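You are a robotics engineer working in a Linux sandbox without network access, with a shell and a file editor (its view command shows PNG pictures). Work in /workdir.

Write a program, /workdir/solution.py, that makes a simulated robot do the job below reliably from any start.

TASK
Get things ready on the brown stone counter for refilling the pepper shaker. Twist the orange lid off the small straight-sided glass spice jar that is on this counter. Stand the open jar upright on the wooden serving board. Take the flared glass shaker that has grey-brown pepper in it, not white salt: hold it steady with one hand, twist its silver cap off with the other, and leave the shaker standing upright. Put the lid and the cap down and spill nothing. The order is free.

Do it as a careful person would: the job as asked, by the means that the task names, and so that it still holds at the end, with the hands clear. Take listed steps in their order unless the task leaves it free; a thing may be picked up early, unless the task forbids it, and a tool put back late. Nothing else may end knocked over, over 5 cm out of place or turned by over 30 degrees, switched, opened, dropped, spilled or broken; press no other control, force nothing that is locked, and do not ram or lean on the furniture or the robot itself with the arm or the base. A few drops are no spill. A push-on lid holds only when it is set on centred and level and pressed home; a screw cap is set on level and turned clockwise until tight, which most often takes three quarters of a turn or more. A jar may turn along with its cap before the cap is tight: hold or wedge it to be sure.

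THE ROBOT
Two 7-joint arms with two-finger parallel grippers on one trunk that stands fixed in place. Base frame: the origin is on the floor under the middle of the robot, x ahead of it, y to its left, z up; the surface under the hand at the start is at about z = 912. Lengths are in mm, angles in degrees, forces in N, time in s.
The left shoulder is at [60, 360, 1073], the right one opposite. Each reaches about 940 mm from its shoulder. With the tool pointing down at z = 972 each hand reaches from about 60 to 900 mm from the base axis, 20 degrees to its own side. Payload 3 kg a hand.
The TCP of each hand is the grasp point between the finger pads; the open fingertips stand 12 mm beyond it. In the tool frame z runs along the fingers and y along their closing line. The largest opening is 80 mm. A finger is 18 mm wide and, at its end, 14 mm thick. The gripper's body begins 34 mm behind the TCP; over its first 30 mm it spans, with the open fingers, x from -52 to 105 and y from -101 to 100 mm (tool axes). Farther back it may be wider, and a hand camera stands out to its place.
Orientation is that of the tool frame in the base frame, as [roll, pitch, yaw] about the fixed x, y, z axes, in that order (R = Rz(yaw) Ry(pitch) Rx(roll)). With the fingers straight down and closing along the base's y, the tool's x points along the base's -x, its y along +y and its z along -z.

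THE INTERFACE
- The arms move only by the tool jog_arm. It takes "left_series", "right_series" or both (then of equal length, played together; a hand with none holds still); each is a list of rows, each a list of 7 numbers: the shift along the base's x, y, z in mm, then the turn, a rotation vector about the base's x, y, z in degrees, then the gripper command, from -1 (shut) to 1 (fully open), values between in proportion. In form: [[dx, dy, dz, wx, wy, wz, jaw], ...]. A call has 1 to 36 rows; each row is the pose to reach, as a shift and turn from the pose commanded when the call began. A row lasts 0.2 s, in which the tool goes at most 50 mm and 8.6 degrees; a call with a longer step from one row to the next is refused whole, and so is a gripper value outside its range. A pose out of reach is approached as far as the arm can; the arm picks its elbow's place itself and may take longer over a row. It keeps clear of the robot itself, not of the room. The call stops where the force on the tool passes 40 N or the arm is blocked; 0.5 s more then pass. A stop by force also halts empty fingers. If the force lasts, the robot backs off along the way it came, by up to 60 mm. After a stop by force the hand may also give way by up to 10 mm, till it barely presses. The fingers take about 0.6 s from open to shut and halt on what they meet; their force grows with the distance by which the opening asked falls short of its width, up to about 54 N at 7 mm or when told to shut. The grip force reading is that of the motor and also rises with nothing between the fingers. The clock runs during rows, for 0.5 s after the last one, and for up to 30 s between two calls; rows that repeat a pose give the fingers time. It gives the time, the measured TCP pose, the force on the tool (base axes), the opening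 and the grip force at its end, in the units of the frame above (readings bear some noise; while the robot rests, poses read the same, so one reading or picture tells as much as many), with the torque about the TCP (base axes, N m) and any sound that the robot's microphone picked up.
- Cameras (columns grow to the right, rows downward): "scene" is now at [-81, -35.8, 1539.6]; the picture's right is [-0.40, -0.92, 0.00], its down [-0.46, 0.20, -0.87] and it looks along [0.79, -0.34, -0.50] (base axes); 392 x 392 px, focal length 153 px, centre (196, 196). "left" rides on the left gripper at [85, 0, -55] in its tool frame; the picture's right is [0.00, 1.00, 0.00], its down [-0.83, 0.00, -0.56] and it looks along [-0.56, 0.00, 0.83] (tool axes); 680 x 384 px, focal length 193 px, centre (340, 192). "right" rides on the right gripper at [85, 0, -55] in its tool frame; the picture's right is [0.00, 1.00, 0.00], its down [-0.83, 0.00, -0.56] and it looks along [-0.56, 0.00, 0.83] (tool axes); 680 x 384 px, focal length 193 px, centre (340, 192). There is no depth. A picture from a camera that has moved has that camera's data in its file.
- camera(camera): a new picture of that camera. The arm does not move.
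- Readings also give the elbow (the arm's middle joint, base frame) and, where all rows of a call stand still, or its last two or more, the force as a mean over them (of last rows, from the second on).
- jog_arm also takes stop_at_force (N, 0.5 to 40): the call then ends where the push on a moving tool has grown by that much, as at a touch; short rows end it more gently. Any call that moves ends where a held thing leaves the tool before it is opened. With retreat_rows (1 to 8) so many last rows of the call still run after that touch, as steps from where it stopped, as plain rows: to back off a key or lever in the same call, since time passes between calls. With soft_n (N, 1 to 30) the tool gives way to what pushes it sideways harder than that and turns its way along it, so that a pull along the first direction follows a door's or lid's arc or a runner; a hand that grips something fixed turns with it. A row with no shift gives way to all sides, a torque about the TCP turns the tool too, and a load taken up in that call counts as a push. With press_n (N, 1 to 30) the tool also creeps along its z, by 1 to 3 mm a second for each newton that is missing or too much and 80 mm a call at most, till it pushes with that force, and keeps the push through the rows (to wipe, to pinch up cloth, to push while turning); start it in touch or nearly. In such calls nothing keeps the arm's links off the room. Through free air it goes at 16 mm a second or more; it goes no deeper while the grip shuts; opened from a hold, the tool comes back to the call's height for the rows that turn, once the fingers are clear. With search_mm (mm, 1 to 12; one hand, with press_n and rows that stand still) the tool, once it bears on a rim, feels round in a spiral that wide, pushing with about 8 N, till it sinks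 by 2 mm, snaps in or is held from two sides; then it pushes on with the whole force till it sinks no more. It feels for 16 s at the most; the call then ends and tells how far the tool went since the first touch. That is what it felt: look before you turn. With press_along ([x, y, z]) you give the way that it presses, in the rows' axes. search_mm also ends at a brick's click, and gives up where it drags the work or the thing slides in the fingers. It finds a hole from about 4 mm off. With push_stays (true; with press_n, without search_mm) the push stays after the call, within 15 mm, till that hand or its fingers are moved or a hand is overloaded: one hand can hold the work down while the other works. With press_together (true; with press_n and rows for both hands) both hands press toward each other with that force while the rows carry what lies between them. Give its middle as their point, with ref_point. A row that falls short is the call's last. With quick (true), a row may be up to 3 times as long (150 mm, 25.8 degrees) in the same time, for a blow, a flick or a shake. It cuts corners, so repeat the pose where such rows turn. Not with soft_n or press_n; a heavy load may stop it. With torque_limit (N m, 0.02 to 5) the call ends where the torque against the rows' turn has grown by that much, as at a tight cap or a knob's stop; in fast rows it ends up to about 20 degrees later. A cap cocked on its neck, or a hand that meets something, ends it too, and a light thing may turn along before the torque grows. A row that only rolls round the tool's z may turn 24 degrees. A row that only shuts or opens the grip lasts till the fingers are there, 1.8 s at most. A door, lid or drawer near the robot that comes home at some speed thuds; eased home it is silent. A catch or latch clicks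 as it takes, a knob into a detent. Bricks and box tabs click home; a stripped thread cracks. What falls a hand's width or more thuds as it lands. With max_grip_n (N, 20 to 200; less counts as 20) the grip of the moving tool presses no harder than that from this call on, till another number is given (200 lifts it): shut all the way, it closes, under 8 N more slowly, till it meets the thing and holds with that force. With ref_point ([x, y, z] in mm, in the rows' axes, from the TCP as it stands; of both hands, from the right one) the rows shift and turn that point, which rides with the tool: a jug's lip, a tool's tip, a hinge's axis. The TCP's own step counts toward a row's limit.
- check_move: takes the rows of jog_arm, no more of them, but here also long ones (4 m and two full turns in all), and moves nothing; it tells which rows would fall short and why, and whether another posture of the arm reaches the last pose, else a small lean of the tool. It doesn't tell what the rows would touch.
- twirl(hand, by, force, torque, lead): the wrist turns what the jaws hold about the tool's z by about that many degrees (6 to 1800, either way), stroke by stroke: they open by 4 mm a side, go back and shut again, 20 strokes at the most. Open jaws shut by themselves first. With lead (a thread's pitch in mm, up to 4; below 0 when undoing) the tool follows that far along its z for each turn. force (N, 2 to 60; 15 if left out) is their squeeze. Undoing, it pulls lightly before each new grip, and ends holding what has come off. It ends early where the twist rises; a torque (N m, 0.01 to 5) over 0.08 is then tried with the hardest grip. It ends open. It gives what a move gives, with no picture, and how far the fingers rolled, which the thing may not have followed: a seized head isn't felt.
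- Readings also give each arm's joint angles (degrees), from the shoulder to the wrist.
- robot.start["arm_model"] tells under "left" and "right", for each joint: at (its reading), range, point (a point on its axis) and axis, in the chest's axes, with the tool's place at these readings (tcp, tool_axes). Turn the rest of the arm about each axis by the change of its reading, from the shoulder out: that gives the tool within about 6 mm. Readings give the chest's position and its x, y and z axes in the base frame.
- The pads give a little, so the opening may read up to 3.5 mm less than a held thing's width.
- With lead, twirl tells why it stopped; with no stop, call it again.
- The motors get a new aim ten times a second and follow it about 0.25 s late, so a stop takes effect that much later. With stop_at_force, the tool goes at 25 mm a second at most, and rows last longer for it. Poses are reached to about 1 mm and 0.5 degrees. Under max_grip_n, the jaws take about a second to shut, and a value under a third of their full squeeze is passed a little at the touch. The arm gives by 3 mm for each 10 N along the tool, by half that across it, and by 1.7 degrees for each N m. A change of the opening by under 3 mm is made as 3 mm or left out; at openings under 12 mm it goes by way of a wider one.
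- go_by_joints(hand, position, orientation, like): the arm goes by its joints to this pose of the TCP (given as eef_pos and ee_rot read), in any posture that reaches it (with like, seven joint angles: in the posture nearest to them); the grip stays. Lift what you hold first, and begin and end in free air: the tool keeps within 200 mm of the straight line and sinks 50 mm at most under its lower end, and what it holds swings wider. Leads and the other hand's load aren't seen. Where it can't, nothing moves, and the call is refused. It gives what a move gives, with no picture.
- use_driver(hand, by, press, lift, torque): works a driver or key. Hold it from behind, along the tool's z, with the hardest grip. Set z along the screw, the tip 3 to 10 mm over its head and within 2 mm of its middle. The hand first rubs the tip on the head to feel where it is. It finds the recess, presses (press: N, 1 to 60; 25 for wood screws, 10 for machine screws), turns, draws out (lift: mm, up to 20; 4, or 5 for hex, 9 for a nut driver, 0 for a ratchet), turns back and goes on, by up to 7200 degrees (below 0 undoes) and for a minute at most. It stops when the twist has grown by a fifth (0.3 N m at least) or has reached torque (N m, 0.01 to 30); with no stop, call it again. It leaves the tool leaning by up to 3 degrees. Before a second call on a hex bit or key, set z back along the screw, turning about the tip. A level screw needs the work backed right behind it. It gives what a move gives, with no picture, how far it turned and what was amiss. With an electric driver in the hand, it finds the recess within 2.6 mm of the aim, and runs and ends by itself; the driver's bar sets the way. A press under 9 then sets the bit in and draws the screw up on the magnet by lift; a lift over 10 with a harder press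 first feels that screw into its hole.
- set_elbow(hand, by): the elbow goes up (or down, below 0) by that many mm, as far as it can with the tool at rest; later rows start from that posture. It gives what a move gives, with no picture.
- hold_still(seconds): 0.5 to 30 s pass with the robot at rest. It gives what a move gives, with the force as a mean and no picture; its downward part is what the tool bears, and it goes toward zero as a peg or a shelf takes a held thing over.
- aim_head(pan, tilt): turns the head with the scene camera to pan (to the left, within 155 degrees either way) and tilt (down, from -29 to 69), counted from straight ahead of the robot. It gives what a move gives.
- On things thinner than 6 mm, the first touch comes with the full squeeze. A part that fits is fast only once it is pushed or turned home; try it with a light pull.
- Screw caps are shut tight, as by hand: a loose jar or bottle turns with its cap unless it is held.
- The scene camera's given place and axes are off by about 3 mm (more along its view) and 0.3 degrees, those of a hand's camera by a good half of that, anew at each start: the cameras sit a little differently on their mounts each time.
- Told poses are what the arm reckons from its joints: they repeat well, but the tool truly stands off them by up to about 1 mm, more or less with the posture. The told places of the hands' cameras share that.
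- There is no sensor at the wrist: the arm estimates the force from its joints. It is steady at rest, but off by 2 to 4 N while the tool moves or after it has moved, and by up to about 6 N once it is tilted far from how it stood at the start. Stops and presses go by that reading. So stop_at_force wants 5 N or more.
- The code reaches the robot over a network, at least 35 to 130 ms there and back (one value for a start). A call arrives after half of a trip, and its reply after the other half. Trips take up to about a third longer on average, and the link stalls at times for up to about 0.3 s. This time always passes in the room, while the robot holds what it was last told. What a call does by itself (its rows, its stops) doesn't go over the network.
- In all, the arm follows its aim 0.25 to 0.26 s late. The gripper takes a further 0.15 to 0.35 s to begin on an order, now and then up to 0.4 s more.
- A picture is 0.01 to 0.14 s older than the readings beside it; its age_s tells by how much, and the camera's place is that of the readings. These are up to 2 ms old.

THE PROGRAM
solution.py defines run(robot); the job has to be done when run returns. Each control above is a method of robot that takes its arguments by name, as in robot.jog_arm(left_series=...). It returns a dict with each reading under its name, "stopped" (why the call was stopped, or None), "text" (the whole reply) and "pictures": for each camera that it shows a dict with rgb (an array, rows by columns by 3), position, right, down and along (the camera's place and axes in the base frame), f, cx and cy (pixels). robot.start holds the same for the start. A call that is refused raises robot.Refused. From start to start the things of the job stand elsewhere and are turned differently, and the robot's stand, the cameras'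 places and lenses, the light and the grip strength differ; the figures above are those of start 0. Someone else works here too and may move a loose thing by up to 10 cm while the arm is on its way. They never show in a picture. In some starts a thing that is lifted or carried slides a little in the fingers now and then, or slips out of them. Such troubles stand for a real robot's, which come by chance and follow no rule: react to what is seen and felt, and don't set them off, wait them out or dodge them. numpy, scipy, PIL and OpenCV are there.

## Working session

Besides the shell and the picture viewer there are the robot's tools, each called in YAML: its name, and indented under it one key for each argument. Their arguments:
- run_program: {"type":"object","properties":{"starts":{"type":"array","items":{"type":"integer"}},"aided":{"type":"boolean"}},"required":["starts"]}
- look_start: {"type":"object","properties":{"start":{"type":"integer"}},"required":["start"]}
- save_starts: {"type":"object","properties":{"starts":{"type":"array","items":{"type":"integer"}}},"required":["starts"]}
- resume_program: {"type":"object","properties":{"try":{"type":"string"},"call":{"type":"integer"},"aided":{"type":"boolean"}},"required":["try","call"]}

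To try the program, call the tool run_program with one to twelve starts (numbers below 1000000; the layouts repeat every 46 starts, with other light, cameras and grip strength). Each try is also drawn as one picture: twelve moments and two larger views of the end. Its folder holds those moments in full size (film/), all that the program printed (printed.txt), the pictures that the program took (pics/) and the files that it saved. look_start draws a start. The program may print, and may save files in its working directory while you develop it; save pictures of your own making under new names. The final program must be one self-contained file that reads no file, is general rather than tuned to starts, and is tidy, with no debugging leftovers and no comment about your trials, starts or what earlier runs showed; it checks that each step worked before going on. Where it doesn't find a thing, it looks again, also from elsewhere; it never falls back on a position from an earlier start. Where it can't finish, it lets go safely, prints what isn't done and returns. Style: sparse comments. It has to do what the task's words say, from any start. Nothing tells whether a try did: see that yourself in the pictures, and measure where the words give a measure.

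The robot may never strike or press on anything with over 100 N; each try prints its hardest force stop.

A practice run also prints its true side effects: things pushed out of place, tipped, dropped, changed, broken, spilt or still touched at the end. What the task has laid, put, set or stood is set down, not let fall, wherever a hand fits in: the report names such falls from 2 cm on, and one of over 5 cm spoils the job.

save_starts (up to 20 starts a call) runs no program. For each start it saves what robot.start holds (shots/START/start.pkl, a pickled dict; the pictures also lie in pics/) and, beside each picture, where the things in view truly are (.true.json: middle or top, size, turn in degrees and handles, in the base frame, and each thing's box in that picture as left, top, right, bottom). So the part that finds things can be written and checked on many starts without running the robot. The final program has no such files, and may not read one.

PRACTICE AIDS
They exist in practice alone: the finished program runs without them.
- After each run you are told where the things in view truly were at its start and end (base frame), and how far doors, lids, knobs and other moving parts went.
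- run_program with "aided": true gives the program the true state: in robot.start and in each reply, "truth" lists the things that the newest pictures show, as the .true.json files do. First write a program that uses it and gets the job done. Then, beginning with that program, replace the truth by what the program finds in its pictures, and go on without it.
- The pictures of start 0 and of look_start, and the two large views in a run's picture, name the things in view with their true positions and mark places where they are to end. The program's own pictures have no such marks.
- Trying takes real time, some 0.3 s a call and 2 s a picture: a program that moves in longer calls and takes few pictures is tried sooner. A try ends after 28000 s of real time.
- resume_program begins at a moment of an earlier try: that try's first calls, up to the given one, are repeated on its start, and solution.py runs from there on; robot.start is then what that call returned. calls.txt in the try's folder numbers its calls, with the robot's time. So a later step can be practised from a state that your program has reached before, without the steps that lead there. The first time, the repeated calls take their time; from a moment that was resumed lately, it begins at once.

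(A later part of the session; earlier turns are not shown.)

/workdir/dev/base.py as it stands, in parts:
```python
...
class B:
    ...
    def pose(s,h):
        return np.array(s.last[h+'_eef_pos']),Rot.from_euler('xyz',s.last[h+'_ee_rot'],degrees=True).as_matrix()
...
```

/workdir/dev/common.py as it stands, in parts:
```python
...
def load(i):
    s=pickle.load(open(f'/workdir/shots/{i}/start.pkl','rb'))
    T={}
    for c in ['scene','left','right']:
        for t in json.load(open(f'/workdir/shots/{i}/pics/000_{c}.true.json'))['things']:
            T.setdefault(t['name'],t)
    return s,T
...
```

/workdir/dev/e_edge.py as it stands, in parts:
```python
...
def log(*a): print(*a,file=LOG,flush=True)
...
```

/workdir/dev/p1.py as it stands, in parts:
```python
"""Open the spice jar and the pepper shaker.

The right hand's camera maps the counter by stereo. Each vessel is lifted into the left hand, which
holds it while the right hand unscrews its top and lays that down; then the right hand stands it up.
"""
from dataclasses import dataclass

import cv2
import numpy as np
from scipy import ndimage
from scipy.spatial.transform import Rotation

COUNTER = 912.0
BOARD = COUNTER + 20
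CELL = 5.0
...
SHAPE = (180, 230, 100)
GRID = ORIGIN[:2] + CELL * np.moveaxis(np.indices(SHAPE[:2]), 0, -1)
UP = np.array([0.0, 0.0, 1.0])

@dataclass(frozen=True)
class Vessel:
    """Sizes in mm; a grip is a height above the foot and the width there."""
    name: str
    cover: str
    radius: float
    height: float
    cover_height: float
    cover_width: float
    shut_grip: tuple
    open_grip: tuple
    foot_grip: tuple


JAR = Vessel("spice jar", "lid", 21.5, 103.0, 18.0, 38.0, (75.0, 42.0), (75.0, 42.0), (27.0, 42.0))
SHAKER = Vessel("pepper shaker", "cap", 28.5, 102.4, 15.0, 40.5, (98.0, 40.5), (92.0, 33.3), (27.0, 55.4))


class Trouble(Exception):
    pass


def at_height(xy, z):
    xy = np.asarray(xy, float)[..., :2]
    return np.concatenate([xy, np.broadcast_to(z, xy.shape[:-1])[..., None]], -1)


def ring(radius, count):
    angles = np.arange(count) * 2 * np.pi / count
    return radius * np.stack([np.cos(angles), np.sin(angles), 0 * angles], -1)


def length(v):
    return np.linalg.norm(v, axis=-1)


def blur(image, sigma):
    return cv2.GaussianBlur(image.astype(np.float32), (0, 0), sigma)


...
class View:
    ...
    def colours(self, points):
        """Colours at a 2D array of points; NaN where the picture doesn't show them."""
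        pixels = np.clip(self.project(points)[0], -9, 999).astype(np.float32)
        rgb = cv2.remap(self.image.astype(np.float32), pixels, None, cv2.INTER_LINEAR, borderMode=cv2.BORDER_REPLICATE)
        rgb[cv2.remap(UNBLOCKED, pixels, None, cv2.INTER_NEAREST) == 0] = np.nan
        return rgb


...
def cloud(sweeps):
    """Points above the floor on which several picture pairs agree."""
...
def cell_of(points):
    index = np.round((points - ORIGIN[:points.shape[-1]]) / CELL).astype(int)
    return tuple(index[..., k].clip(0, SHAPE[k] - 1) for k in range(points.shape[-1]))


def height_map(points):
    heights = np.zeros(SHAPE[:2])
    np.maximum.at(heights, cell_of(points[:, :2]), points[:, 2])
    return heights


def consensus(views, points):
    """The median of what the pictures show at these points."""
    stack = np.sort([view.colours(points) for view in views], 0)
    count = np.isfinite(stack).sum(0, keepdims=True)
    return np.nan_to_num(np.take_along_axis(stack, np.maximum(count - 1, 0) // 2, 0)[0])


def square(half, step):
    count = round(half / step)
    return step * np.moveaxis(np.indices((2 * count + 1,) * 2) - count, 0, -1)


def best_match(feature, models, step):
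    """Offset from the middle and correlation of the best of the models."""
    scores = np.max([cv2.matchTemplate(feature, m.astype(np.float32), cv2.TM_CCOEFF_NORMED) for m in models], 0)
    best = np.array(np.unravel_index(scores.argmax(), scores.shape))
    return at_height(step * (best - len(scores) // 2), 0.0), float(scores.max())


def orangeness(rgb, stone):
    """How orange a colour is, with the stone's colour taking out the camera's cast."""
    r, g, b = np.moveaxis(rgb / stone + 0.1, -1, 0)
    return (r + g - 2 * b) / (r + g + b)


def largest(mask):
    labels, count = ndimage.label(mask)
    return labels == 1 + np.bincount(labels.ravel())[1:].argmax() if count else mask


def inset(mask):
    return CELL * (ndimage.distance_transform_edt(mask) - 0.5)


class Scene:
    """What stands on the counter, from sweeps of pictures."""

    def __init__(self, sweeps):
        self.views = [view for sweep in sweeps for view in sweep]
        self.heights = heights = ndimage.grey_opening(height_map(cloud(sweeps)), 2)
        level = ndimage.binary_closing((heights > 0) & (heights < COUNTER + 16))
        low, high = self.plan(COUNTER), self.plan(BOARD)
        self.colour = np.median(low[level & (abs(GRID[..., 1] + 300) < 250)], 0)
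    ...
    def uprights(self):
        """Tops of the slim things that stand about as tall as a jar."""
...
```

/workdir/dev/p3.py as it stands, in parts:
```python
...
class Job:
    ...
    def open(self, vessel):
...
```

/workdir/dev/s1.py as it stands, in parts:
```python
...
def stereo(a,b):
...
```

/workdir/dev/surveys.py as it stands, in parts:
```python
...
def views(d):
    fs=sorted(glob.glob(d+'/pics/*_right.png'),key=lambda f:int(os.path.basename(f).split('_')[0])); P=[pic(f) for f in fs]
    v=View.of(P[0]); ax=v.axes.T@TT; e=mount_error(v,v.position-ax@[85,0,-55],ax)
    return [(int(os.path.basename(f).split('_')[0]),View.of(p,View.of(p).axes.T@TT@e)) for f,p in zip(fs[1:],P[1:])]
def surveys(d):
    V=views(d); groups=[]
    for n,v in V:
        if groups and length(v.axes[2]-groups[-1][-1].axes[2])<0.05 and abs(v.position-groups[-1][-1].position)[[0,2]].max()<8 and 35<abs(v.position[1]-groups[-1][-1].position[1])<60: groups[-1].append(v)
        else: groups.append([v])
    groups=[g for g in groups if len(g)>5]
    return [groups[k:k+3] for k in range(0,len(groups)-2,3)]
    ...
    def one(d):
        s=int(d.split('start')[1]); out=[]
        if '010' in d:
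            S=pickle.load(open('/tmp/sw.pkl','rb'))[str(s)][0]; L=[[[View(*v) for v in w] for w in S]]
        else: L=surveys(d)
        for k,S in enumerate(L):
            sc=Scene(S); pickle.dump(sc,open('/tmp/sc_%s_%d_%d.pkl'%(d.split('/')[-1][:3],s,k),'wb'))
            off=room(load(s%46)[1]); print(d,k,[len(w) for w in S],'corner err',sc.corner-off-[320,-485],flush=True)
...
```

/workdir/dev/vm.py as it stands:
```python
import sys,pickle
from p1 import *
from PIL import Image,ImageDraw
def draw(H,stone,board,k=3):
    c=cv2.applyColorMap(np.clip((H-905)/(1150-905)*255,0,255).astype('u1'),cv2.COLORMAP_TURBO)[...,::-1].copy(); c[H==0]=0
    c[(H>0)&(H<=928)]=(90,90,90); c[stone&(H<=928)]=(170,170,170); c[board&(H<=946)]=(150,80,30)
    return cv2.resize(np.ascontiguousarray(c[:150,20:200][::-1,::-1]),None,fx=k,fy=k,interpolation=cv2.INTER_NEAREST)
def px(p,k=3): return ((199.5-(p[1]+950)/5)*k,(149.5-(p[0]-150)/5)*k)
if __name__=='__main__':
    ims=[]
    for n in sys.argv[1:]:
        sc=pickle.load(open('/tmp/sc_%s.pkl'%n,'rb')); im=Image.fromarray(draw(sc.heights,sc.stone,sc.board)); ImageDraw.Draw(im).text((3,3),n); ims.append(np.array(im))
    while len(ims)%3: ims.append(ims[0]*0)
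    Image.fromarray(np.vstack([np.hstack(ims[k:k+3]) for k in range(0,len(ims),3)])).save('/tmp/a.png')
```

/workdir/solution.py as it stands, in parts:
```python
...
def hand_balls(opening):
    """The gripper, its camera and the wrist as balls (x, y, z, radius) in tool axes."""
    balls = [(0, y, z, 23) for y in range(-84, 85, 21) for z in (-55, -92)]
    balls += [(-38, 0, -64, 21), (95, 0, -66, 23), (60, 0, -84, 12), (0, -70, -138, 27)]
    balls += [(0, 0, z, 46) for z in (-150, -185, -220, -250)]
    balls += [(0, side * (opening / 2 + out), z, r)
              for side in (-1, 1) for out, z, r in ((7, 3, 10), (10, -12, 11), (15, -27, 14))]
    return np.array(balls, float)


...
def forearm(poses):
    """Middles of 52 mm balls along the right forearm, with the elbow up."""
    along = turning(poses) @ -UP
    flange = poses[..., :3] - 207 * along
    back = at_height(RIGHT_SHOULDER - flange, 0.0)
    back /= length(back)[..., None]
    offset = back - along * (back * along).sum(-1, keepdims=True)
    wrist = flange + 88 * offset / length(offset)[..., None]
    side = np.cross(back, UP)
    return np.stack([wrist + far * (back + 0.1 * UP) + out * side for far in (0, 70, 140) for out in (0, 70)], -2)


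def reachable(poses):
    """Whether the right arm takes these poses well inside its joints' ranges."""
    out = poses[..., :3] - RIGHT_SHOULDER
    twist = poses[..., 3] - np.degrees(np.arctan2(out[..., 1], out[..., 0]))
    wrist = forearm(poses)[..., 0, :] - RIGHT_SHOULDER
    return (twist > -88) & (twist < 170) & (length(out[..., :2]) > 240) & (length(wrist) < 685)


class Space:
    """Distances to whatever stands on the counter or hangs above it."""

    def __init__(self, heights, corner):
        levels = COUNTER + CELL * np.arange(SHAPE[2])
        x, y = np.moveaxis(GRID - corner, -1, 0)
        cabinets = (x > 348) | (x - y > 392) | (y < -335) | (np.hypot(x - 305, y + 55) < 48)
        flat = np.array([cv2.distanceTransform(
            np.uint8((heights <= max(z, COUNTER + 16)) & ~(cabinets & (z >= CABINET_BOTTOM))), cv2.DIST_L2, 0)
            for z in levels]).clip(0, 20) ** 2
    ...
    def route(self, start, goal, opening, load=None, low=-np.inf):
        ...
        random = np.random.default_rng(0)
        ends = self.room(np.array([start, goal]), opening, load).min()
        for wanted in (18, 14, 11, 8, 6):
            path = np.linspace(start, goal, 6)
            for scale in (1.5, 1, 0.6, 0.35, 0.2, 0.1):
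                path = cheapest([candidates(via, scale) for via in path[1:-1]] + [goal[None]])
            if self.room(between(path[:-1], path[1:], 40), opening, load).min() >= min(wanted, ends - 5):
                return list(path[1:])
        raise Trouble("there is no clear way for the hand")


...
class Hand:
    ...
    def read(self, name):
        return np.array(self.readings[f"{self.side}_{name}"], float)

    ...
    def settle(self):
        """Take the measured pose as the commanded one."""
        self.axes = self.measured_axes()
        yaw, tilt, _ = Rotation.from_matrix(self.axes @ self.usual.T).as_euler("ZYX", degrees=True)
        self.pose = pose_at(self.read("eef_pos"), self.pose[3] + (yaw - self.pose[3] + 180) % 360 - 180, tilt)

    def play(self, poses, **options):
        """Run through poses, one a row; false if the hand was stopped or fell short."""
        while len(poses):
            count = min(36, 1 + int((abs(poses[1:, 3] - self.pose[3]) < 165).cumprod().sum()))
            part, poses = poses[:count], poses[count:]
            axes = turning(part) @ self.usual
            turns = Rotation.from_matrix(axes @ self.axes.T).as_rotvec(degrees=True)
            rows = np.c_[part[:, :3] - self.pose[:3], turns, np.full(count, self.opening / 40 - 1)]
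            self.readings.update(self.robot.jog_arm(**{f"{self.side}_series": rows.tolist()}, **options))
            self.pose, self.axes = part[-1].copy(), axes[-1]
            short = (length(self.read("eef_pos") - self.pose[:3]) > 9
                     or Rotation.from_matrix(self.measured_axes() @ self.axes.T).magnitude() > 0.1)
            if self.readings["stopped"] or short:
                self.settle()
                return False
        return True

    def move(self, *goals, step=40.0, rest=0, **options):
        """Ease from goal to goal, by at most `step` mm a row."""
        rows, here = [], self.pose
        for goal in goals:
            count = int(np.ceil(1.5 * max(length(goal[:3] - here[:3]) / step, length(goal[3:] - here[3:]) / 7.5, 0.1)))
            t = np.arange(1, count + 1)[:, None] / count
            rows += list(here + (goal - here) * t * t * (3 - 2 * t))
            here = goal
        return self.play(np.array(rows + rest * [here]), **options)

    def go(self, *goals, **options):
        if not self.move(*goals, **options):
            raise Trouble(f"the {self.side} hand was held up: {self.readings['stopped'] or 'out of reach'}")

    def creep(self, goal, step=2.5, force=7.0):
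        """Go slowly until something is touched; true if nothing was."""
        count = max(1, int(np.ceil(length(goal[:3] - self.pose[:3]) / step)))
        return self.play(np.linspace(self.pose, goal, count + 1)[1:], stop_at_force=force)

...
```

View /tmp/a.png

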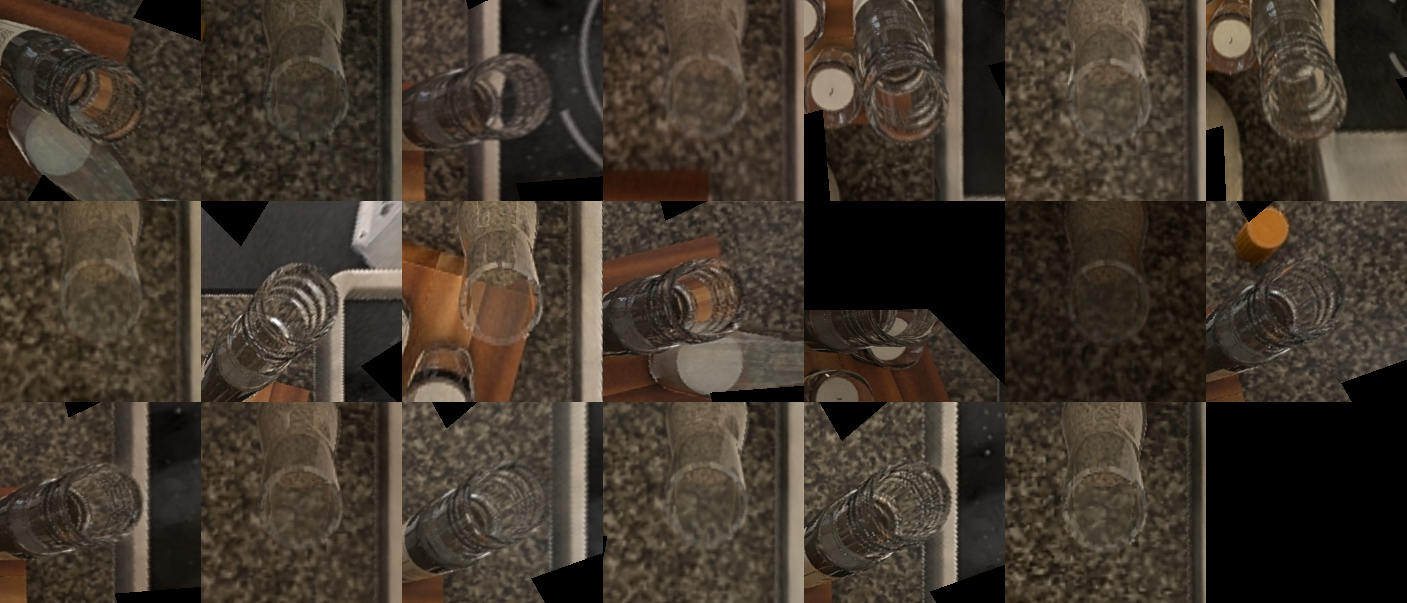

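```bash
cd /workdir/dev; cat > to.py <<'E'
import glob,pickle,re
from p1 import *
np.set_printoptions(precision=1,suppress=True)
for f in sorted(glob.glob('/tmp/sc_015_*_[12].pkl')):
    s=f.split('_')[2]; sc=pickle.load(open(f,'rb')); pos={}
    for l in open(f'../runs/015_start{s}/log.txt'):
        m=re.match(r'\s+TRUTH (\d+) (spice jar|lid) \[(.*)\]',l)
        if m: pos[m[2]]=np.array(m[3].split(),float)
    p=pos['spice jar']; U=sc.uprights(); t=min(U,key=lambda t:length(t[:2]-p[:2]))
    near=(length(GRID-p[:2])<32)&(sc.heights>1000)
    q=pos['lid']; n2=(length(GRID-q[:2])<35)&(sc.heights>924)
    print(s,'jar err',t[:2]-p[:2],'z',t[2].round(),'mask err',GRID[near].mean(0)-p[:2],near.sum(),'| lid',GRID[n2].mean(0)-q[:2],n2.sum(),np.median(sc.heights[n2]).round(),'counter pct',np.percentile(sc.heights[sc.stone],[5,50,95,99.5]))
E
python to.py
```

```text
14 jar err [ 7.5 -2. ] z 1025.0 mask err [ 6.1 -0.7] 89 | lid [2.6 4.4] 85 932.0 counter pct [915.6 918.9 923.7 928.7]
17 jar err [4.  3.6] z 1027.0 mask err [2. 2.] 88 | lid [-0.2  4.7] 97 933.0 counter pct [914.9 919.3 924.1 928.1]
26 jar err [6. 2.] z 1028.0 mask err [4.7 0.1] 95 | lid [-0.3  2.4] 85 934.0 counter pct [915.3 919.1 922.4 927.6]
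2 jar err [4.3 0. ] z 1030.0 mask err [3.2 1.6] 93 | lid [2.1 4.2] 94 933.0 counter pct [915.5 919.  922.4 927.7]
34 jar err [ 2.2 -4.1] z 1021.0 mask err [ 3.6 -2.7] 73 | lid [ 2.6 -2.5] 79 933.0 counter pct [916.1 920.1 925.4 928.1]
34 jar err [ 2.5 -3.9] z 1022.0 mask err [ 3.  -0.9] 70 | lid [ 2.9 -2.3] 78 933.0 counter pct [916.  920.4 925.2 927.7]
35 jar err [4.1 1.2] z 1024.0 mask err [ 1.7 -1.8] 77 | lid [4.3 1.3] 90 931.0 counter pct [916.3 920.1 924.1 928. ]
35 jar err [ 3.3 -0.3] z 1027.0 mask err [ 3.  -1.3] 79 | lid [ 0.3 -0.1] 90 931.0 counter pct [916.4 920.1 924.1 928.1]
36 jar err [5. 0.] z 1028.0 mask err [1.9 0.1] 62 | lid [3.1 1.6] 86 931.0 counter pct [915.1 918.8 923.5 927.7]
40 jar err [ 2.3 -2.1] z 1023.0 mask err [ 2.3 -4.2] 73 | lid [0.9 1.9] 89 933.0 counter pct [915.8 919.5 923.7 928.3]
43 jar err [ 6.9 -1.4] z 1023.0 mask err [ 6.2 -1.5] 80 | lid [ 1.5 -1.8] 84 933.0 counter pct [916.2 920.8 925.1 928.1]
44 jar err [ 6.5 -0.5] z 1028.0 mask err [4.6 0.2] 84 | lid [2.7 1.3] 87 933.0 counter pct [916.8 920.2 924.5 928.3]
8 jar err [8.  0.5] z 1030.0 mask err [ 5.6 -0.5] 86 | lid [1.6 2.5] 91 934.0 counter pct [916.3 919.8 924.2 928. ]
```

```bash
cd /workdir/dev; cat > to2.py <<'E'
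import glob,pickle,re
from p1 import *
from PIL import Image
T=[];T2=[]
for f in sorted(glob.glob('/tmp/sc_015_*_1.pkl'))[:10]:
    s=f.split('_')[2]; sc=pickle.load(open(f,'rb')); pos={}
    for l in open(f'../runs/015_start{s}/log.txt'):
        m=re.match(r'\s+TRUTH (\d+) (spice jar|lid) \[(.*)\]',l)
        if m: pos[m[2]]=np.array(m[3].split(),float)
    top=at_height(pos['spice jar'],1032.); near=sorted(sc.views,key=lambda v:length(v.position-top))[:12]
    pts=top+at_height(square(40,0.5),0.)
    st=np.array([v.colours(pts) for v in near]); T.append(np.nan_to_num(np.nanmean(st,0)*1.6).clip(0,255).astype('u1')); T2.append(np.nan_to_num(st[0]*1.6).clip(0,255).astype('u1'))
Image.fromarray(np.vstack([np.hstack(T),np.hstack(T2)])).save('/tmp/a.png')
E
python to2.py
```

```text
(no output)
```

View /tmp/a.png

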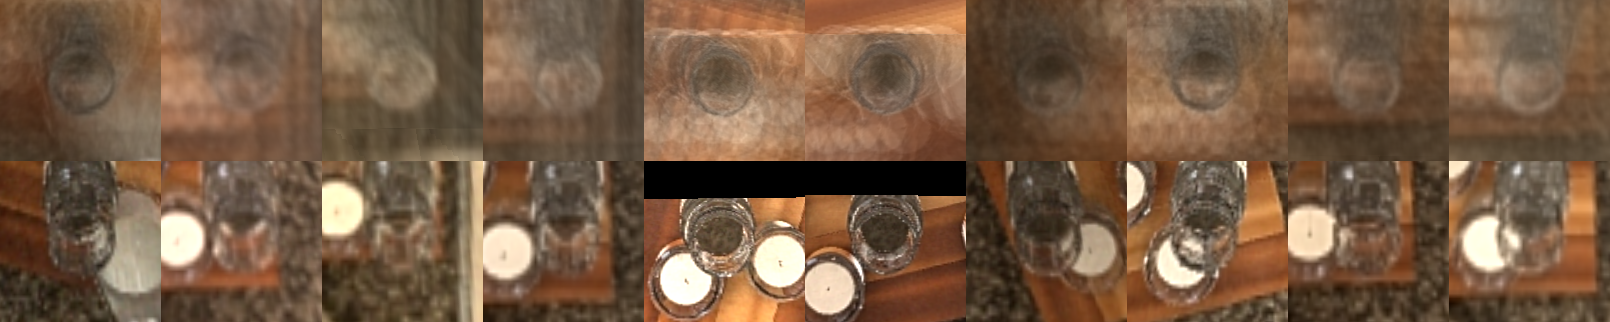

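```bash
cd /workdir/dev; cat > to3.py <<'E'
import glob,pickle,re
from p1 import *
np.set_printoptions(precision=1,suppress=True)
def mouth(views,guess,reach=20,step=0.5,eps=0.5,sig=1.2):
    pts=guess+at_height(square(19+reach,step),0.)
    st=np.ma.masked_invalid([v.colours(pts).mean(-1) for v in views]).mean(0); grey=st.filled(st.mean())
    slope=np.dot(np.stack(np.gradient(blur(np.log(grey+10),sig)),-1),[1,1j])
    f=slope**2/(abs(slope)**2+(eps*np.median(abs(slope)))**2+1e-12)
    z=square(19,step)@[1,1j]; m=z**2/(abs(z)**2+1e-6)*np.exp(-((abs(z)-15.6)/1.8)**2)
    return best_match(np.dstack([f.real,f.imag]).astype('f4'),[np.dstack([m.real,m.imag])],step)
for eps,sig in((1,1.2),(2,1.2),(2,0.8)):
  print(eps,sig)
  o=[]
  for d,name,v,p in pickle.load(open('/tmp/mouths.pkl','rb')):
    e,s=mouth([v],p+[0,0,50],eps=eps,sig=sig); o.append('%s%.0f/%.2f'%(name[0],length(e),s))
  print(*o); o=[]
  for f in sorted(glob.glob('/tmp/sc_015_*_1.pkl')):
    s=f.split('_')[2]; sc=pickle.load(open(f,'rb')); pos={}
    for l in open(f'../runs/015_start{s}/log.txt'):
        m=re.match(r'\s+TRUTH (\d+) (spice jar|lid) \[(.*)\]',l)
        if m: pos[m[2]]=np.array(m[3].split(),float)
    top=at_height(pos['spice jar'],1032.); near=sorted(sc.views,key=lambda v:length(v.position-top))[:12]
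    e,s=mouth(near,top,eps=eps,sig=sig); e2,s2=mouth(near,top+[-70,0,0],eps=eps,sig=sig); o.append('%.1f/%.2f(%.2f)'%(length(e),s,s2))
  print(*o)
E
python to3.py
```

```text
1 1.2
s2/0.31 p2/0.25 s4/0.36 p1/0.26 s1/0.30 p1/0.19 s2/0.24 p0/0.23 s1/0.27 p2/0.30 s2/0.26 s24/0.16 p1/0.28 s6/0.22 s2/0.29 p2/0.24 s1/0.22 p1/0.25 s3/0.29 p3/0.25
1.6/0.33(0.14) 11.1/0.22(0.22) 2.1/0.46(0.18) 3.5/0.36(0.20) 2.1/0.28(0.09) 2.7/0.31(0.08) 2.7/0.28(0.19) 1.5/0.34(0.12) 2.0/0.36(0.15) 1.8/0.43(0.20) 4.3/0.34(0.13)
2 1.2
s2/0.33 p2/0.25 s4/0.37 p1/0.26 s1/0.29 p1/0.18 s2/0.25 p0/0.23 s1/0.27 p2/0.32 s2/0.27 s24/0.16 p2/0.29 s6/0.23 s2/0.30 p1/0.24 s1/0.23 p2/0.25 s3/0.30 p3/0.26
1.6/0.38(0.18) 11.4/0.22(0.24) 1.8/0.52(0.21) 3.5/0.41(0.22) 2.1/0.32(0.09) 2.5/0.34(0.08) 2.7/0.30(0.22) 1.5/0.40(0.12) 2.0/0.39(0.18) 1.8/0.50(0.21) 4.3/0.39(0.12)
2 0.8
s2/0.32 p2/0.23 s4/0.33 p1/0.25 s1/0.27 p1/0.18 s8/0.25 p1/0.22 s1/0.27 p2/0.29 s2/0.25 s22/0.12 p2/0.27 s7/0.24 s2/0.27 p1/0.22 s1/0.23 p3/0.24 s3/0.27 p4/0.23
1.5/0.36(0.15) 11.4/0.22(0.24) 1.8/0.50(0.20) 3.5/0.39(0.21) 2.1/0.30(0.10) 2.7/0.31(0.07) 2.7/0.29(0.20) 1.5/0.37(0.10) 3.0/0.37(0.18) 1.8/0.49(0.20) 4.3/0.37(0.12)
```

```bash
cd /workdir/dev; mkdir -p A; cp p1.py p2.py p3.py p4.py A/
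python - <<'E'
s=open('p1.py').read()
a=s.index('"""Open the spice'); b=s.index('from dataclasses')
s=s[:a]+'''"""Open the spice jar and the pepper shaker.

The right hand's camera maps the counter by stereo. The right hand brings each vessel to the counter's
front edge, where the left hand holds it while the top is unscrewed and laid down; then the right hand
stands it in its place. Everything is carried just above the surface, so that a slip does little harm.
"""
'''+s[b:]
s=s.replace("from scipy import ndimage\n","from scipy import ndimage\nfrom scipy.sparse import csgraph, csr_matrix\n")
a=s.index('@dataclass(frozen=True)\nclass Vessel'); b=s.index('class Trouble')
s=s[:a]+'''@dataclass(frozen=True)
class Thing:
    """Sizes in mm. It is gripped `grip` above its foot, where it is `width` wide."""
    name: str
    top: str
    radius: float
    height: float
    grip: float
    width: float


@dataclass(frozen=True)
class Vessel:
    shut: Thing
    open: Thing
    cover: Thing
    barrel: float


JAR = Vessel(Thing("spice jar", "orange", 21.5, 103.0, 80.0, 42.0),
             Thing("open spice jar", "mouth", 21.5, 100.0, 80.0, 42.0),
             Thing("lid", "orange", 19.0, 18.0, 15.5, 38.0), 42.0)
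SHAKER = Vessel(Thing("pepper shaker", "holes", 28.5, 102.4, 98.0, 40.5),
                Thing("open pepper shaker", "mouth", 28.5, 100.0, 92.0, 33.3),
                Thing("cap", "holes", 20.5, 15.0, 12.5, 40.5), 55.4)
COVERS = (JAR.cover, SHAKER.cover)


'''+s[b:]
a=s.index('class Scene:')
s=s[:a]+'''def rectangle_round(mask):
    filled = np.zeros(mask.shape, np.uint8)
    if mask.any():
        corners = cv2.boxPoints(cv2.minAreaRect(cv2.findNonZero(mask.astype(np.uint8))))
        cv2.fillConvexPoly(filled, np.round(16 * corners).astype(np.int32), 1, shift=4)
    return filled > 0


def inner_corner(heights):
    """Where the counter's front edge meets its wing on the right."""
    covered = ndimage.binary_opening(heights > 0, iterations=2)
    front = np.median(GRID[covered.argmax(0), 0, 0][abs(GRID[0, :, 1] + 250) < 190]) + CELL / 2
    wing = covered[abs(GRID[:, 0, 0] - front + 35) < 15] & (GRID[0, :, 1] < -300)
    return np.array([front, np.median([GRID[0, row, 1].max(initial=-950) for row in wing])])


def wooden(rgb, stone):
    r, g, b = np.moveaxis(rgb / stone + 0.05, -1, 0)
    return r > 1.45 * b


class Scene:
    """What stands on the counter. `plank` is the board's outline, `wood` the part of it that is bare."""

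    def __init__(self, views, heights):
        self.views, self.heights = views, heights
        level = ndimage.binary_closing((heights > 0) & (heights < COUNTER + 16))
        low, high = self.plan(COUNTER), self.plan(BOARD)
        self.colour = np.median(low[level & (abs(GRID[..., 1] + 300) < 250)], 0)
        raised = ndimage.binary_closing(abs(heights - BOARD - 8) < 24, iterations=2)
        self.wood = largest(ndimage.binary_opening(wooden(low, self.colour) & wooden(high, self.colour) & raised))
        self.plank = rectangle_round(self.wood)

    def plan(self, z):
        fine = consensus(self.views, at_height(cv2.resize(GRID, None, fx=2, fy=2), z))
        return cv2.resize(fine, SHAPE[1::-1], interpolation=cv2.INTER_AREA)

    def level(self, point):
        return BOARD if self.plank[cell_of(point[:2])] else COUNTER

    def uprights(self):
        """Tops of the slim things that stand about as tall as a jar."""
        heights = self.heights
        peak = ndimage.median_filter(heights, 5)
        around = length(square(50, CELL))
        drop = peak - ndimage.percentile_filter(heights, 65, footprint=abs(around - 46) < 4)
        labels, count = ndimage.label((abs(peak - COUNTER - 108) < 26) & (drop > 45))
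        tops = []
        for k in range(1, count + 1):
            top = (labels == k) & (peak > peak[labels == k].max() - 10)
            if top.sum() >= 12:
                tops.append(at_height(GRID[top].mean(0), np.median(peak[top])))
        return tops

    def humps(self):
        """Middles of the things on the counter that are about as large as a lid."""
        labels, count = ndimage.label(ndimage.binary_opening(self.heights > COUNTER + 13, iterations=2))
        blobs = [labels == k for k in range(1, count + 1)]
        return [GRID[b].mean(0) for b in blobs if 25 < b.sum() < 150 and self.heights[b].max() < COUNTER + 55]

    def identify(self, top):
        """Which shut vessel the upright thing is, if any, and how round its top looks."""
        def cost(view):
            sight = top + np.linspace(0.15, 1, 60)[:, None] * (view.position - top)
            hidden = (tall[cell_of(sight[:, :2])] > sight[:, 2]).any()
            return length(view.position - top) + 300 * hidden + 999 * np.isnan(view.colours(top[None, None])).any()

        tall = ndimage.maximum_filter(self.heights, 7)
        near = sorted(self.views, key=cost)[:11]
        grey = np.log(consensus(near, top + at_height(square(38, 1), 0.0)).mean(2) + 10)
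        roundness = best_match(blur(grey, 1), [blur(length(square(28, 1)) < 20, 1.5)], 1)[1]
        cover, filling = (np.median(consensus(near, (top - down * UP + ring(8, 12))[None])[0], 0) for down in (0, 78))
        if orangeness(cover, self.colour) > 0.3:
            return JAR.shut, roundness
        peppery = 0.8 < (filling / self.colour).mean() < 2.0
        return SHAKER.shut if peppery and roundness > 0.55 else None, roundness

    def find(self, thing):
        """Tops of all that may be this thing."""
        if thing in COVERS:
            return [at_height(spot, COUNTER + thing.height) for spot in self.humps()]
        tops = [at_height(top, self.level(top) + thing.height) for top in self.uprights()]
        if thing.top == "mouth":
            return tops
        found = [(roundness, k) for k, (kind, roundness) in enumerate(map(self.identify, tops)) if kind is thing]
        return [tops[max(found)[1]]] if found else []


def locate(views, thing, guess, stone, reach):
    """The middle of a thing's top on the level of the guess, and how well it matches."""
    step, half = 0.4, {"orange": 42, "holes": 12.4, "mouth": 19.2}[thing.top]
    spots = square(half, step)
    points = guess + at_height(square(half + reach, step), 0.0)
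    rgb = np.ma.masked_invalid([view.colours(points) for view in views]).mean(0).filled(np.nan)
    hidden = np.isnan(rgb[..., 0])
    if hidden[len(rgb) // 2, len(rgb) // 2]:
        return guess, 0.0
    rgb = rgb[tuple(ndimage.distance_transform_edt(hidden, return_distances=False, return_indices=True))]
    grey = np.log(rgb.mean(2) + 10)

    def detail(image):
        return blur(image, 1.7) - blur(image, 6)

    def orientation(vectors, floor):
        doubled = (vectors @ [1, 1j]) ** 2 / (length(vectors) ** 2 + floor ** 2 + 1e-12)
        return np.dstack([doubled.real, doubled.imag]).astype(np.float32)

    if thing.top == "orange":
        feature = detail(np.maximum(rgb / stone @ [1, 1, -2], 0))
        sight = views[0].position - guess
        shares = [depth / (sight[2] + depth) for depth in np.linspace(1, 17.5, 7)]
        discs = [((19 * (1 - s) - length(spots - s * sight[:2])) / step + 0.5).clip(0, 1) for s in shares]
        models = [detail(np.max(discs, 0))]
    elif thing.top == "holes":
        feature = detail(-grey)
        patterns = [[(0, 0), *ring(8.7, 72)[first::12, :2]] for first in range(12)]
        models = [detail(sum(length(spots - hole) < 1.3 for hole in pattern)) for pattern in patterns]
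    else:
        slopes = np.dstack(np.gradient(blur(grey, 1.5)))
        feature = orientation(slopes, 2 * np.median(length(slopes)))
        models = [orientation(spots, 0) * np.exp(-((length(spots) - 15.6) / 1.8) ** 2)[..., None]]
    offset, score = best_match(feature, models, step)
    return guess + offset, score
'''
s=s.replace('''def height_map(points):
    heights = np.zeros(SHAPE[:2])
    np.maximum.at(heights, cell_of(points[:, :2]), points[:, 2])
    return heights
''','''def height_map(sweeps):
    points, heights = cloud(sweeps), np.zeros(SHAPE[:2])
    np.maximum.at(heights, cell_of(points[:, :2]), points[:, 2])
    return ndimage.grey_opening(heights, 2)
''')
open('p1.py','w').write(s)
E
cat > p2.py <<'E'


# Planning. A pose is x, y, z, yaw, tilt; the last two count from the hand's usual orientation.

POINTING_DOWN = np.diag([-1.0, 1.0, -1.0])
POINTING_RIGHT = np.array([[0.0, 1.0, 0.0], [0.0, 0.0, -1.0], [-1.0, 0.0, 0.0]])
RIGHT_SHOULDER = np.array([60.0, -360.0, 1073.0])
CABINET_BOTTOM = COUNTER + 475
STOVE = 485.0
MARGIN = 28.0
HOVER_HEIGHT = COUNTER + 148
SURVEY_HEIGHT = COUNTER + 318
HAND_LEVELS = np.array([HOVER_HEIGHT, COUNTER + 175, COUNTER + 240, SURVEY_HEIGHT])
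FOOT_LEVELS = COUNTER + np.array([7.0, 36.0, 66.0, 112.0])


def pose_at(point, yaw=0.0, tilt=0.0):
    return np.array([*point, yaw, tilt], float)


def at_level(poses, z):
    return poses + (z - poses[..., 2])[..., None] * [0, 0, 1, 0, 0]


def raised(poses, by):
    return at_level(poses, poses[..., 2] + by)


def between(a, b, count):
    return a[..., None, :] + (b - a)[..., None, :] * (np.arange(count)[:, None] + 0.5) / count


def span(a, b):
    return length((b - a) * [1, 1, 1, 1.5, 3])


def azimuth(points):
    return np.degrees(np.arctan2(points[..., 1] - RIGHT_SHOULDER[1], points[..., 0] - RIGHT_SHOULDER[0]))


def turning(poses):
    (cy, ct), (sy, st) = (np.moveaxis(f(np.radians(poses[..., 3:])), -1, 0) for f in (np.cos, np.sin))
    return np.stack([cy * ct, -sy, cy * st, sy * ct, cy, sy * st, -st, 0 * st, ct], -1).reshape(st.shape + (3, 3))


def hand_balls(opening):
    """The gripper, its camera and the wrist as balls (x, y, z, radius) in tool axes."""
    balls = [(0, y, z, 23) for y in range(-84, 85, 28) for z in (-55, -92)]
    balls += [(-38, 0, -64, 21), (95, 0, -66, 23), (60, 0, -84, 12), (0, -70, -138, 27)]
    balls += [(0, 0, z, 46) for z in (-150, -200, -250)]
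    balls += [(0, side * (opening / 2 + out), z, r)
              for side in (-1, 1) for out, z, r in ((7, 3, 10), (10, -12, 11), (15, -27, 14))]
    return np.array(balls, float)


def placed(balls, poses, usual):
    return poses[..., None, :3] + balls[:, :3] @ np.swapaxes(turning(poses) @ usual, -1, -2)


def forearm(poses):
    """Middles of 52 mm balls along the right forearm, with the elbow up."""
    along = -turning(poses)[..., 2]
    flange = poses[..., :3] - 207 * along
    back = at_height(RIGHT_SHOULDER - flange, 0.0)
    back /= length(back)[..., None] + 1e-9
    offset = back - along * (back * along).sum(-1, keepdims=True)
    wrist = flange + 88 * offset / (length(offset)[..., None] + 1e-9)
    far = length(RIGHT_SHOULDER - wrist)[..., None]
    bend = np.arccos(((393 ** 2 + far ** 2 - 327 ** 2) / (2 * 393 * far)).clip(-1, 1))
    slope = np.arcsin((RIGHT_SHOULDER - wrist)[..., 2:] / far) + 0.8 * bend
    rising, side = back * np.cos(slope) + UP * np.sin(slope), np.cross(back, UP)
    return np.stack([wrist + up * rising + out * side for up in (0, 70, 140) for out in (0, 70)], -2)


def reachable(poses, wrists):
    """Whether the right arm takes these poses well inside its joints' ranges."""
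    twist = poses[..., 3] - azimuth(poses)
    far_enough = length(poses[..., :2] - RIGHT_SHOULDER[:2]) > 240
    return (twist > -88) & (twist < 140) & far_enough & (length(wrists - RIGHT_SHOULDER) < 685)


def distance_to(mask):
    return cv2.distanceTransform(np.uint8(~mask), cv2.DIST_L2, 0)


class Space:
    """Distances to whatever stands on the counter or hangs above it."""

    def __init__(self, heights, scene, corner):
        x, y = np.moveaxis(GRID - corner, -1, 0)
        cabinets = (x > 348) | (x - y > 392) | (y < -335) | (np.hypot(x - 305, y + 55) < 48)
        flat = np.array([distance_to((heights > max(z, COUNTER + 16)) | (cabinets & (z >= CABINET_BOTTOM)))
                         for z in COUNTER + CELL * np.arange(SHAPE[2])]).clip(0, 20) ** 2
        squares = flat.copy()
        for k in range(1, 18):
            np.minimum(squares[k:], flat[:-k] + k * k, out=squares[k:])
            np.minimum(squares[:-k], flat[k:] + k * k, out=squares[:-k])
        self.distance = np.moveaxis(CELL * np.sqrt(squares), 0, -1)

        ground = np.where(heights > COUNTER + 16, heights, COUNTER)
        ground[scene.plank] = np.maximum(ground[scene.plank], BOARD)
        ground[(distance_to(scene.plank) < 4) & (ground > COUNTER) & (ground < BOARD + 14)] = BOARD
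        doubtful = inset(scene.plank) > 12
        ground[doubtful] = np.maximum(ground[doubtful], BOARD + 28)
        bare = scene.wood & (heights < BOARD + 28)
        ground[bare] = BOARD
        ground[((x < 0) & (y > 0)) | (y > STOVE)] = np.inf
        self.free = {COUNTER: inset((ground == COUNTER) & (heights > 0)), BOARD: inset(bare)}
        self.passage = np.dstack([inset(ground <= foot - 6) for foot in FOOT_LEVELS])
        self.landing = np.where(inset(scene.plank) > 15, BOARD, COUNTER)

    def at(self, points):
        return self.distance[cell_of(points)]

    def gaps(self, poses, opening, load=None):
        """Free room round each part of the right arm and its load."""
        balls, arm = hand_balls(opening), forearm(poses)
        gaps = [self.at(placed(balls, poses, POINTING_DOWN)) - balls[:, 3], self.at(arm) - 52,
                np.where(reachable(poses, arm[..., 0, :]), MARGIN, -50)[..., None]]
        if load is not None:
            level = np.maximum(np.searchsorted(FOOT_LEVELS, poses[..., 2] - load.grip + 0.5) - 1, 0)
            gaps += 3 * [self.passage[(*cell_of(poses[..., :2]), level)][..., None] - load.radius + 10]
        return np.concatenate(gaps, -1)

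    def room(self, poses, opening, load=None):
        return self.gaps(poses, opening, load).min(-1)

    def toll(self, poses, opening, load=None):
        """The cost of a millimetre of way: it rises near things, and with how far a load could fall."""
        gaps = self.gaps(poses, opening, load)
        tight = np.maximum(MARGIN - gaps, 0)
        toll = 1 + (tight * tight * tight).sum(-1) / 300 + 2000 * (gaps.min(-1) < 4)
        if load is None:
            return toll
        return toll + ((poses[..., 2] - load.grip - self.landing[cell_of(poses[..., :2])]) / 14) ** 2


class Roadmap:
    """The cheapest ways from a pose through a lattice of poses. A load stays upright."""

    def __init__(self, space, start, tilt, opening, load=None):
        self.space, self.hand = space, (opening, load)
        levels, step = (HAND_LEVELS, 20.0) if load is None else (FOOT_LEVELS + load.grip, 12.0)
        self.axes = [np.arange(270, 900, step), np.arange(-790, 0, step), levels,
                     np.arange(-90.0, 151, 15), np.unique(np.round([start[4], tilt], -1))]
        self.start = self.lifted(start)
        poses = np.stack(np.meshgrid(*self.axes, indexing="ij"), -1)
        tolls = np.array([space.toll(part, *self.hand) for part in poses]).ravel()
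        index = np.arange(tolls.size).reshape(poses.shape[:-1])
        pairs = [(index[:-1, :-1], index[1:, 1:]), (index[:-1, 1:], index[1:, :-1])]
        pairs += [(np.delete(index, -1, axis), np.delete(index, 0, axis)) for axis in range(5)]
        a, b = (np.concatenate([pair[k].ravel() for pair in pairs]) for k in (0, 1))
        self.poses = poses.reshape(-1, 5)
        prices = span(self.poses[a], self.poses[b]) * (tolls[a] + tolls[b]) / 2
        self.costs, self.before = csgraph.dijkstra(csr_matrix((prices, (a, b)), (tolls.size,) * 2), directed=False,
                                                   indices=self.node(self.start), return_predecessors=True)

    def lifted(self, poses):
        """A load travels on the next level above where it stands."""
        if self.hand[1] is None:
            return poses
        return at_level(poses, self.axes[2][np.searchsorted(self.axes[2][:-1], poses[..., 2] + 1)])

    def node(self, poses):
        nearest = [abs(poses[..., k, None] - axis).argmin(-1) for k, axis in enumerate(self.axes)]
        return np.ravel_multi_index(nearest, [len(axis) for axis in self.axes])

    def cost(self, goals):
        return self.costs[self.node(self.lifted(goals))]

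    def price(self, a, b):
        return span(a, b) * self.space.toll(between(a, b, 40), *self.hand).mean(-1)

    def way(self, goal):
        """The corners of the way to the goal, from the start on."""
        path = [self.lifted(goal)]
        node = self.node(path[0])
        while node >= 0:
            path.append(self.poses[node])
            node = self.before[node]
        path = np.array([self.start, *path[::-1]])
        totals = np.append(0, self.price(path[:-1], path[1:]).cumsum())
        kept = [0]
        while kept[-1] < len(path) - 1:
            k = kept[-1]
            worthwhile = self.price(path[k], path[k + 1:]) <= 1.02 * (totals[k + 1:] - totals[k]) + 1
            kept.append(k + 1 + np.flatnonzero(worthwhile).max())
        path = path[kept]
        least = min(3, self.space.room(path[[0, -1]], *self.hand).min() - 4)
        if self.space.room(between(path[:-1], path[1:], 60), *self.hand).min() < least:
            raise Trouble("there is no clear way for the hand")
        return path


# Moving

class Hand:
    def __init__(self, robot, side, usual, readings):
        self.robot, self.side, self.usual, self.readings = robot, side, usual, readings
        self.opening = 80.0
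        self.pose = np.zeros(5)
        self.settle()

    def read(self, name):
        return np.array(self.readings[f"{self.side}_{name}"], float)

    def measured_axes(self):
        return Rotation.from_euler("xyz", self.read("ee_rot"), degrees=True).as_matrix()

    def settle(self):
        """Take the measured pose as the commanded one."""
        self.axes = self.measured_axes()
        turn = self.axes @ self.usual.T
        yaw, tilt = np.degrees(np.arctan2([-turn[0, 1], -turn[2, 0]], [turn[1, 1], turn[2, 2]]))
        self.pose = pose_at(self.read("eef_pos"), self.pose[3] + (yaw - self.pose[3] + 180) % 360 - 180, tilt)

    def play(self, poses, **options):
        """Run through poses, one a row; false if the hand was stopped or fell short."""
        while len(poses):
            count = min(36, 1 + int((abs(poses[1:, 3] - self.pose[3]) < 165).cumprod().sum()))
            part, poses = poses[:count], poses[count:]
            axes = turning(part) @ self.usual
            turns = Rotation.from_matrix(axes @ self.axes.T).as_rotvec(degrees=True)
            rows = np.c_[part[:, :3] - self.pose[:3], turns, np.full(count, self.opening / 40 - 1)]
            self.readings.update(self.robot.jog_arm(**{f"{self.side}_series": rows.tolist()}, **options))
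            self.pose, self.axes = part[-1].copy(), axes[-1]
            short = (length(self.read("eef_pos") - self.pose[:3]) > 9
                     or Rotation.from_matrix(self.measured_axes() @ self.axes.T).magnitude() > 0.1)
            if self.readings["stopped"] or short:
                self.settle()
                return False
        return True

    def go(self, *goals, step=40.0, rest=0):
        """Ease from goal to goal, by at most `step` mm a row."""
        rows, here = [], self.pose
        for goal in goals:
            count = int(np.ceil(1.5 * max(length(goal[:3] - here[:3]) / step, length(goal[3:] - here[3:]) / 7.5, 0.1)))
            t = np.arange(1, count + 1)[:, None] / count
            rows += list(here + (goal - here) * t * t * (3 - 2 * t))
            here = goal
        if not self.play(np.array(rows + rest * [here])):
            raise Trouble(f"the {self.side} hand was held up")

    def creep(self, goal, step=5.0, force=10.0):
        """Go slowly until something is touched; true if nothing was."""
        count = max(1, int(np.ceil(span(self.pose, goal) / step)))
        return self.play(np.linspace(self.pose, goal, count + 1)[1:], stop_at_force=force)

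    def grip(self, opening):
        self.opening = opening
        self.play(np.array([self.pose] * 3))

    def loaded(self):
        return self.opening == 0 and self.read("width") > 10

    def holds(self, width, slack=3.0):
        return self.opening == 0 and abs(self.read("width") - width) < slack
E
```

```text
(no output)
```

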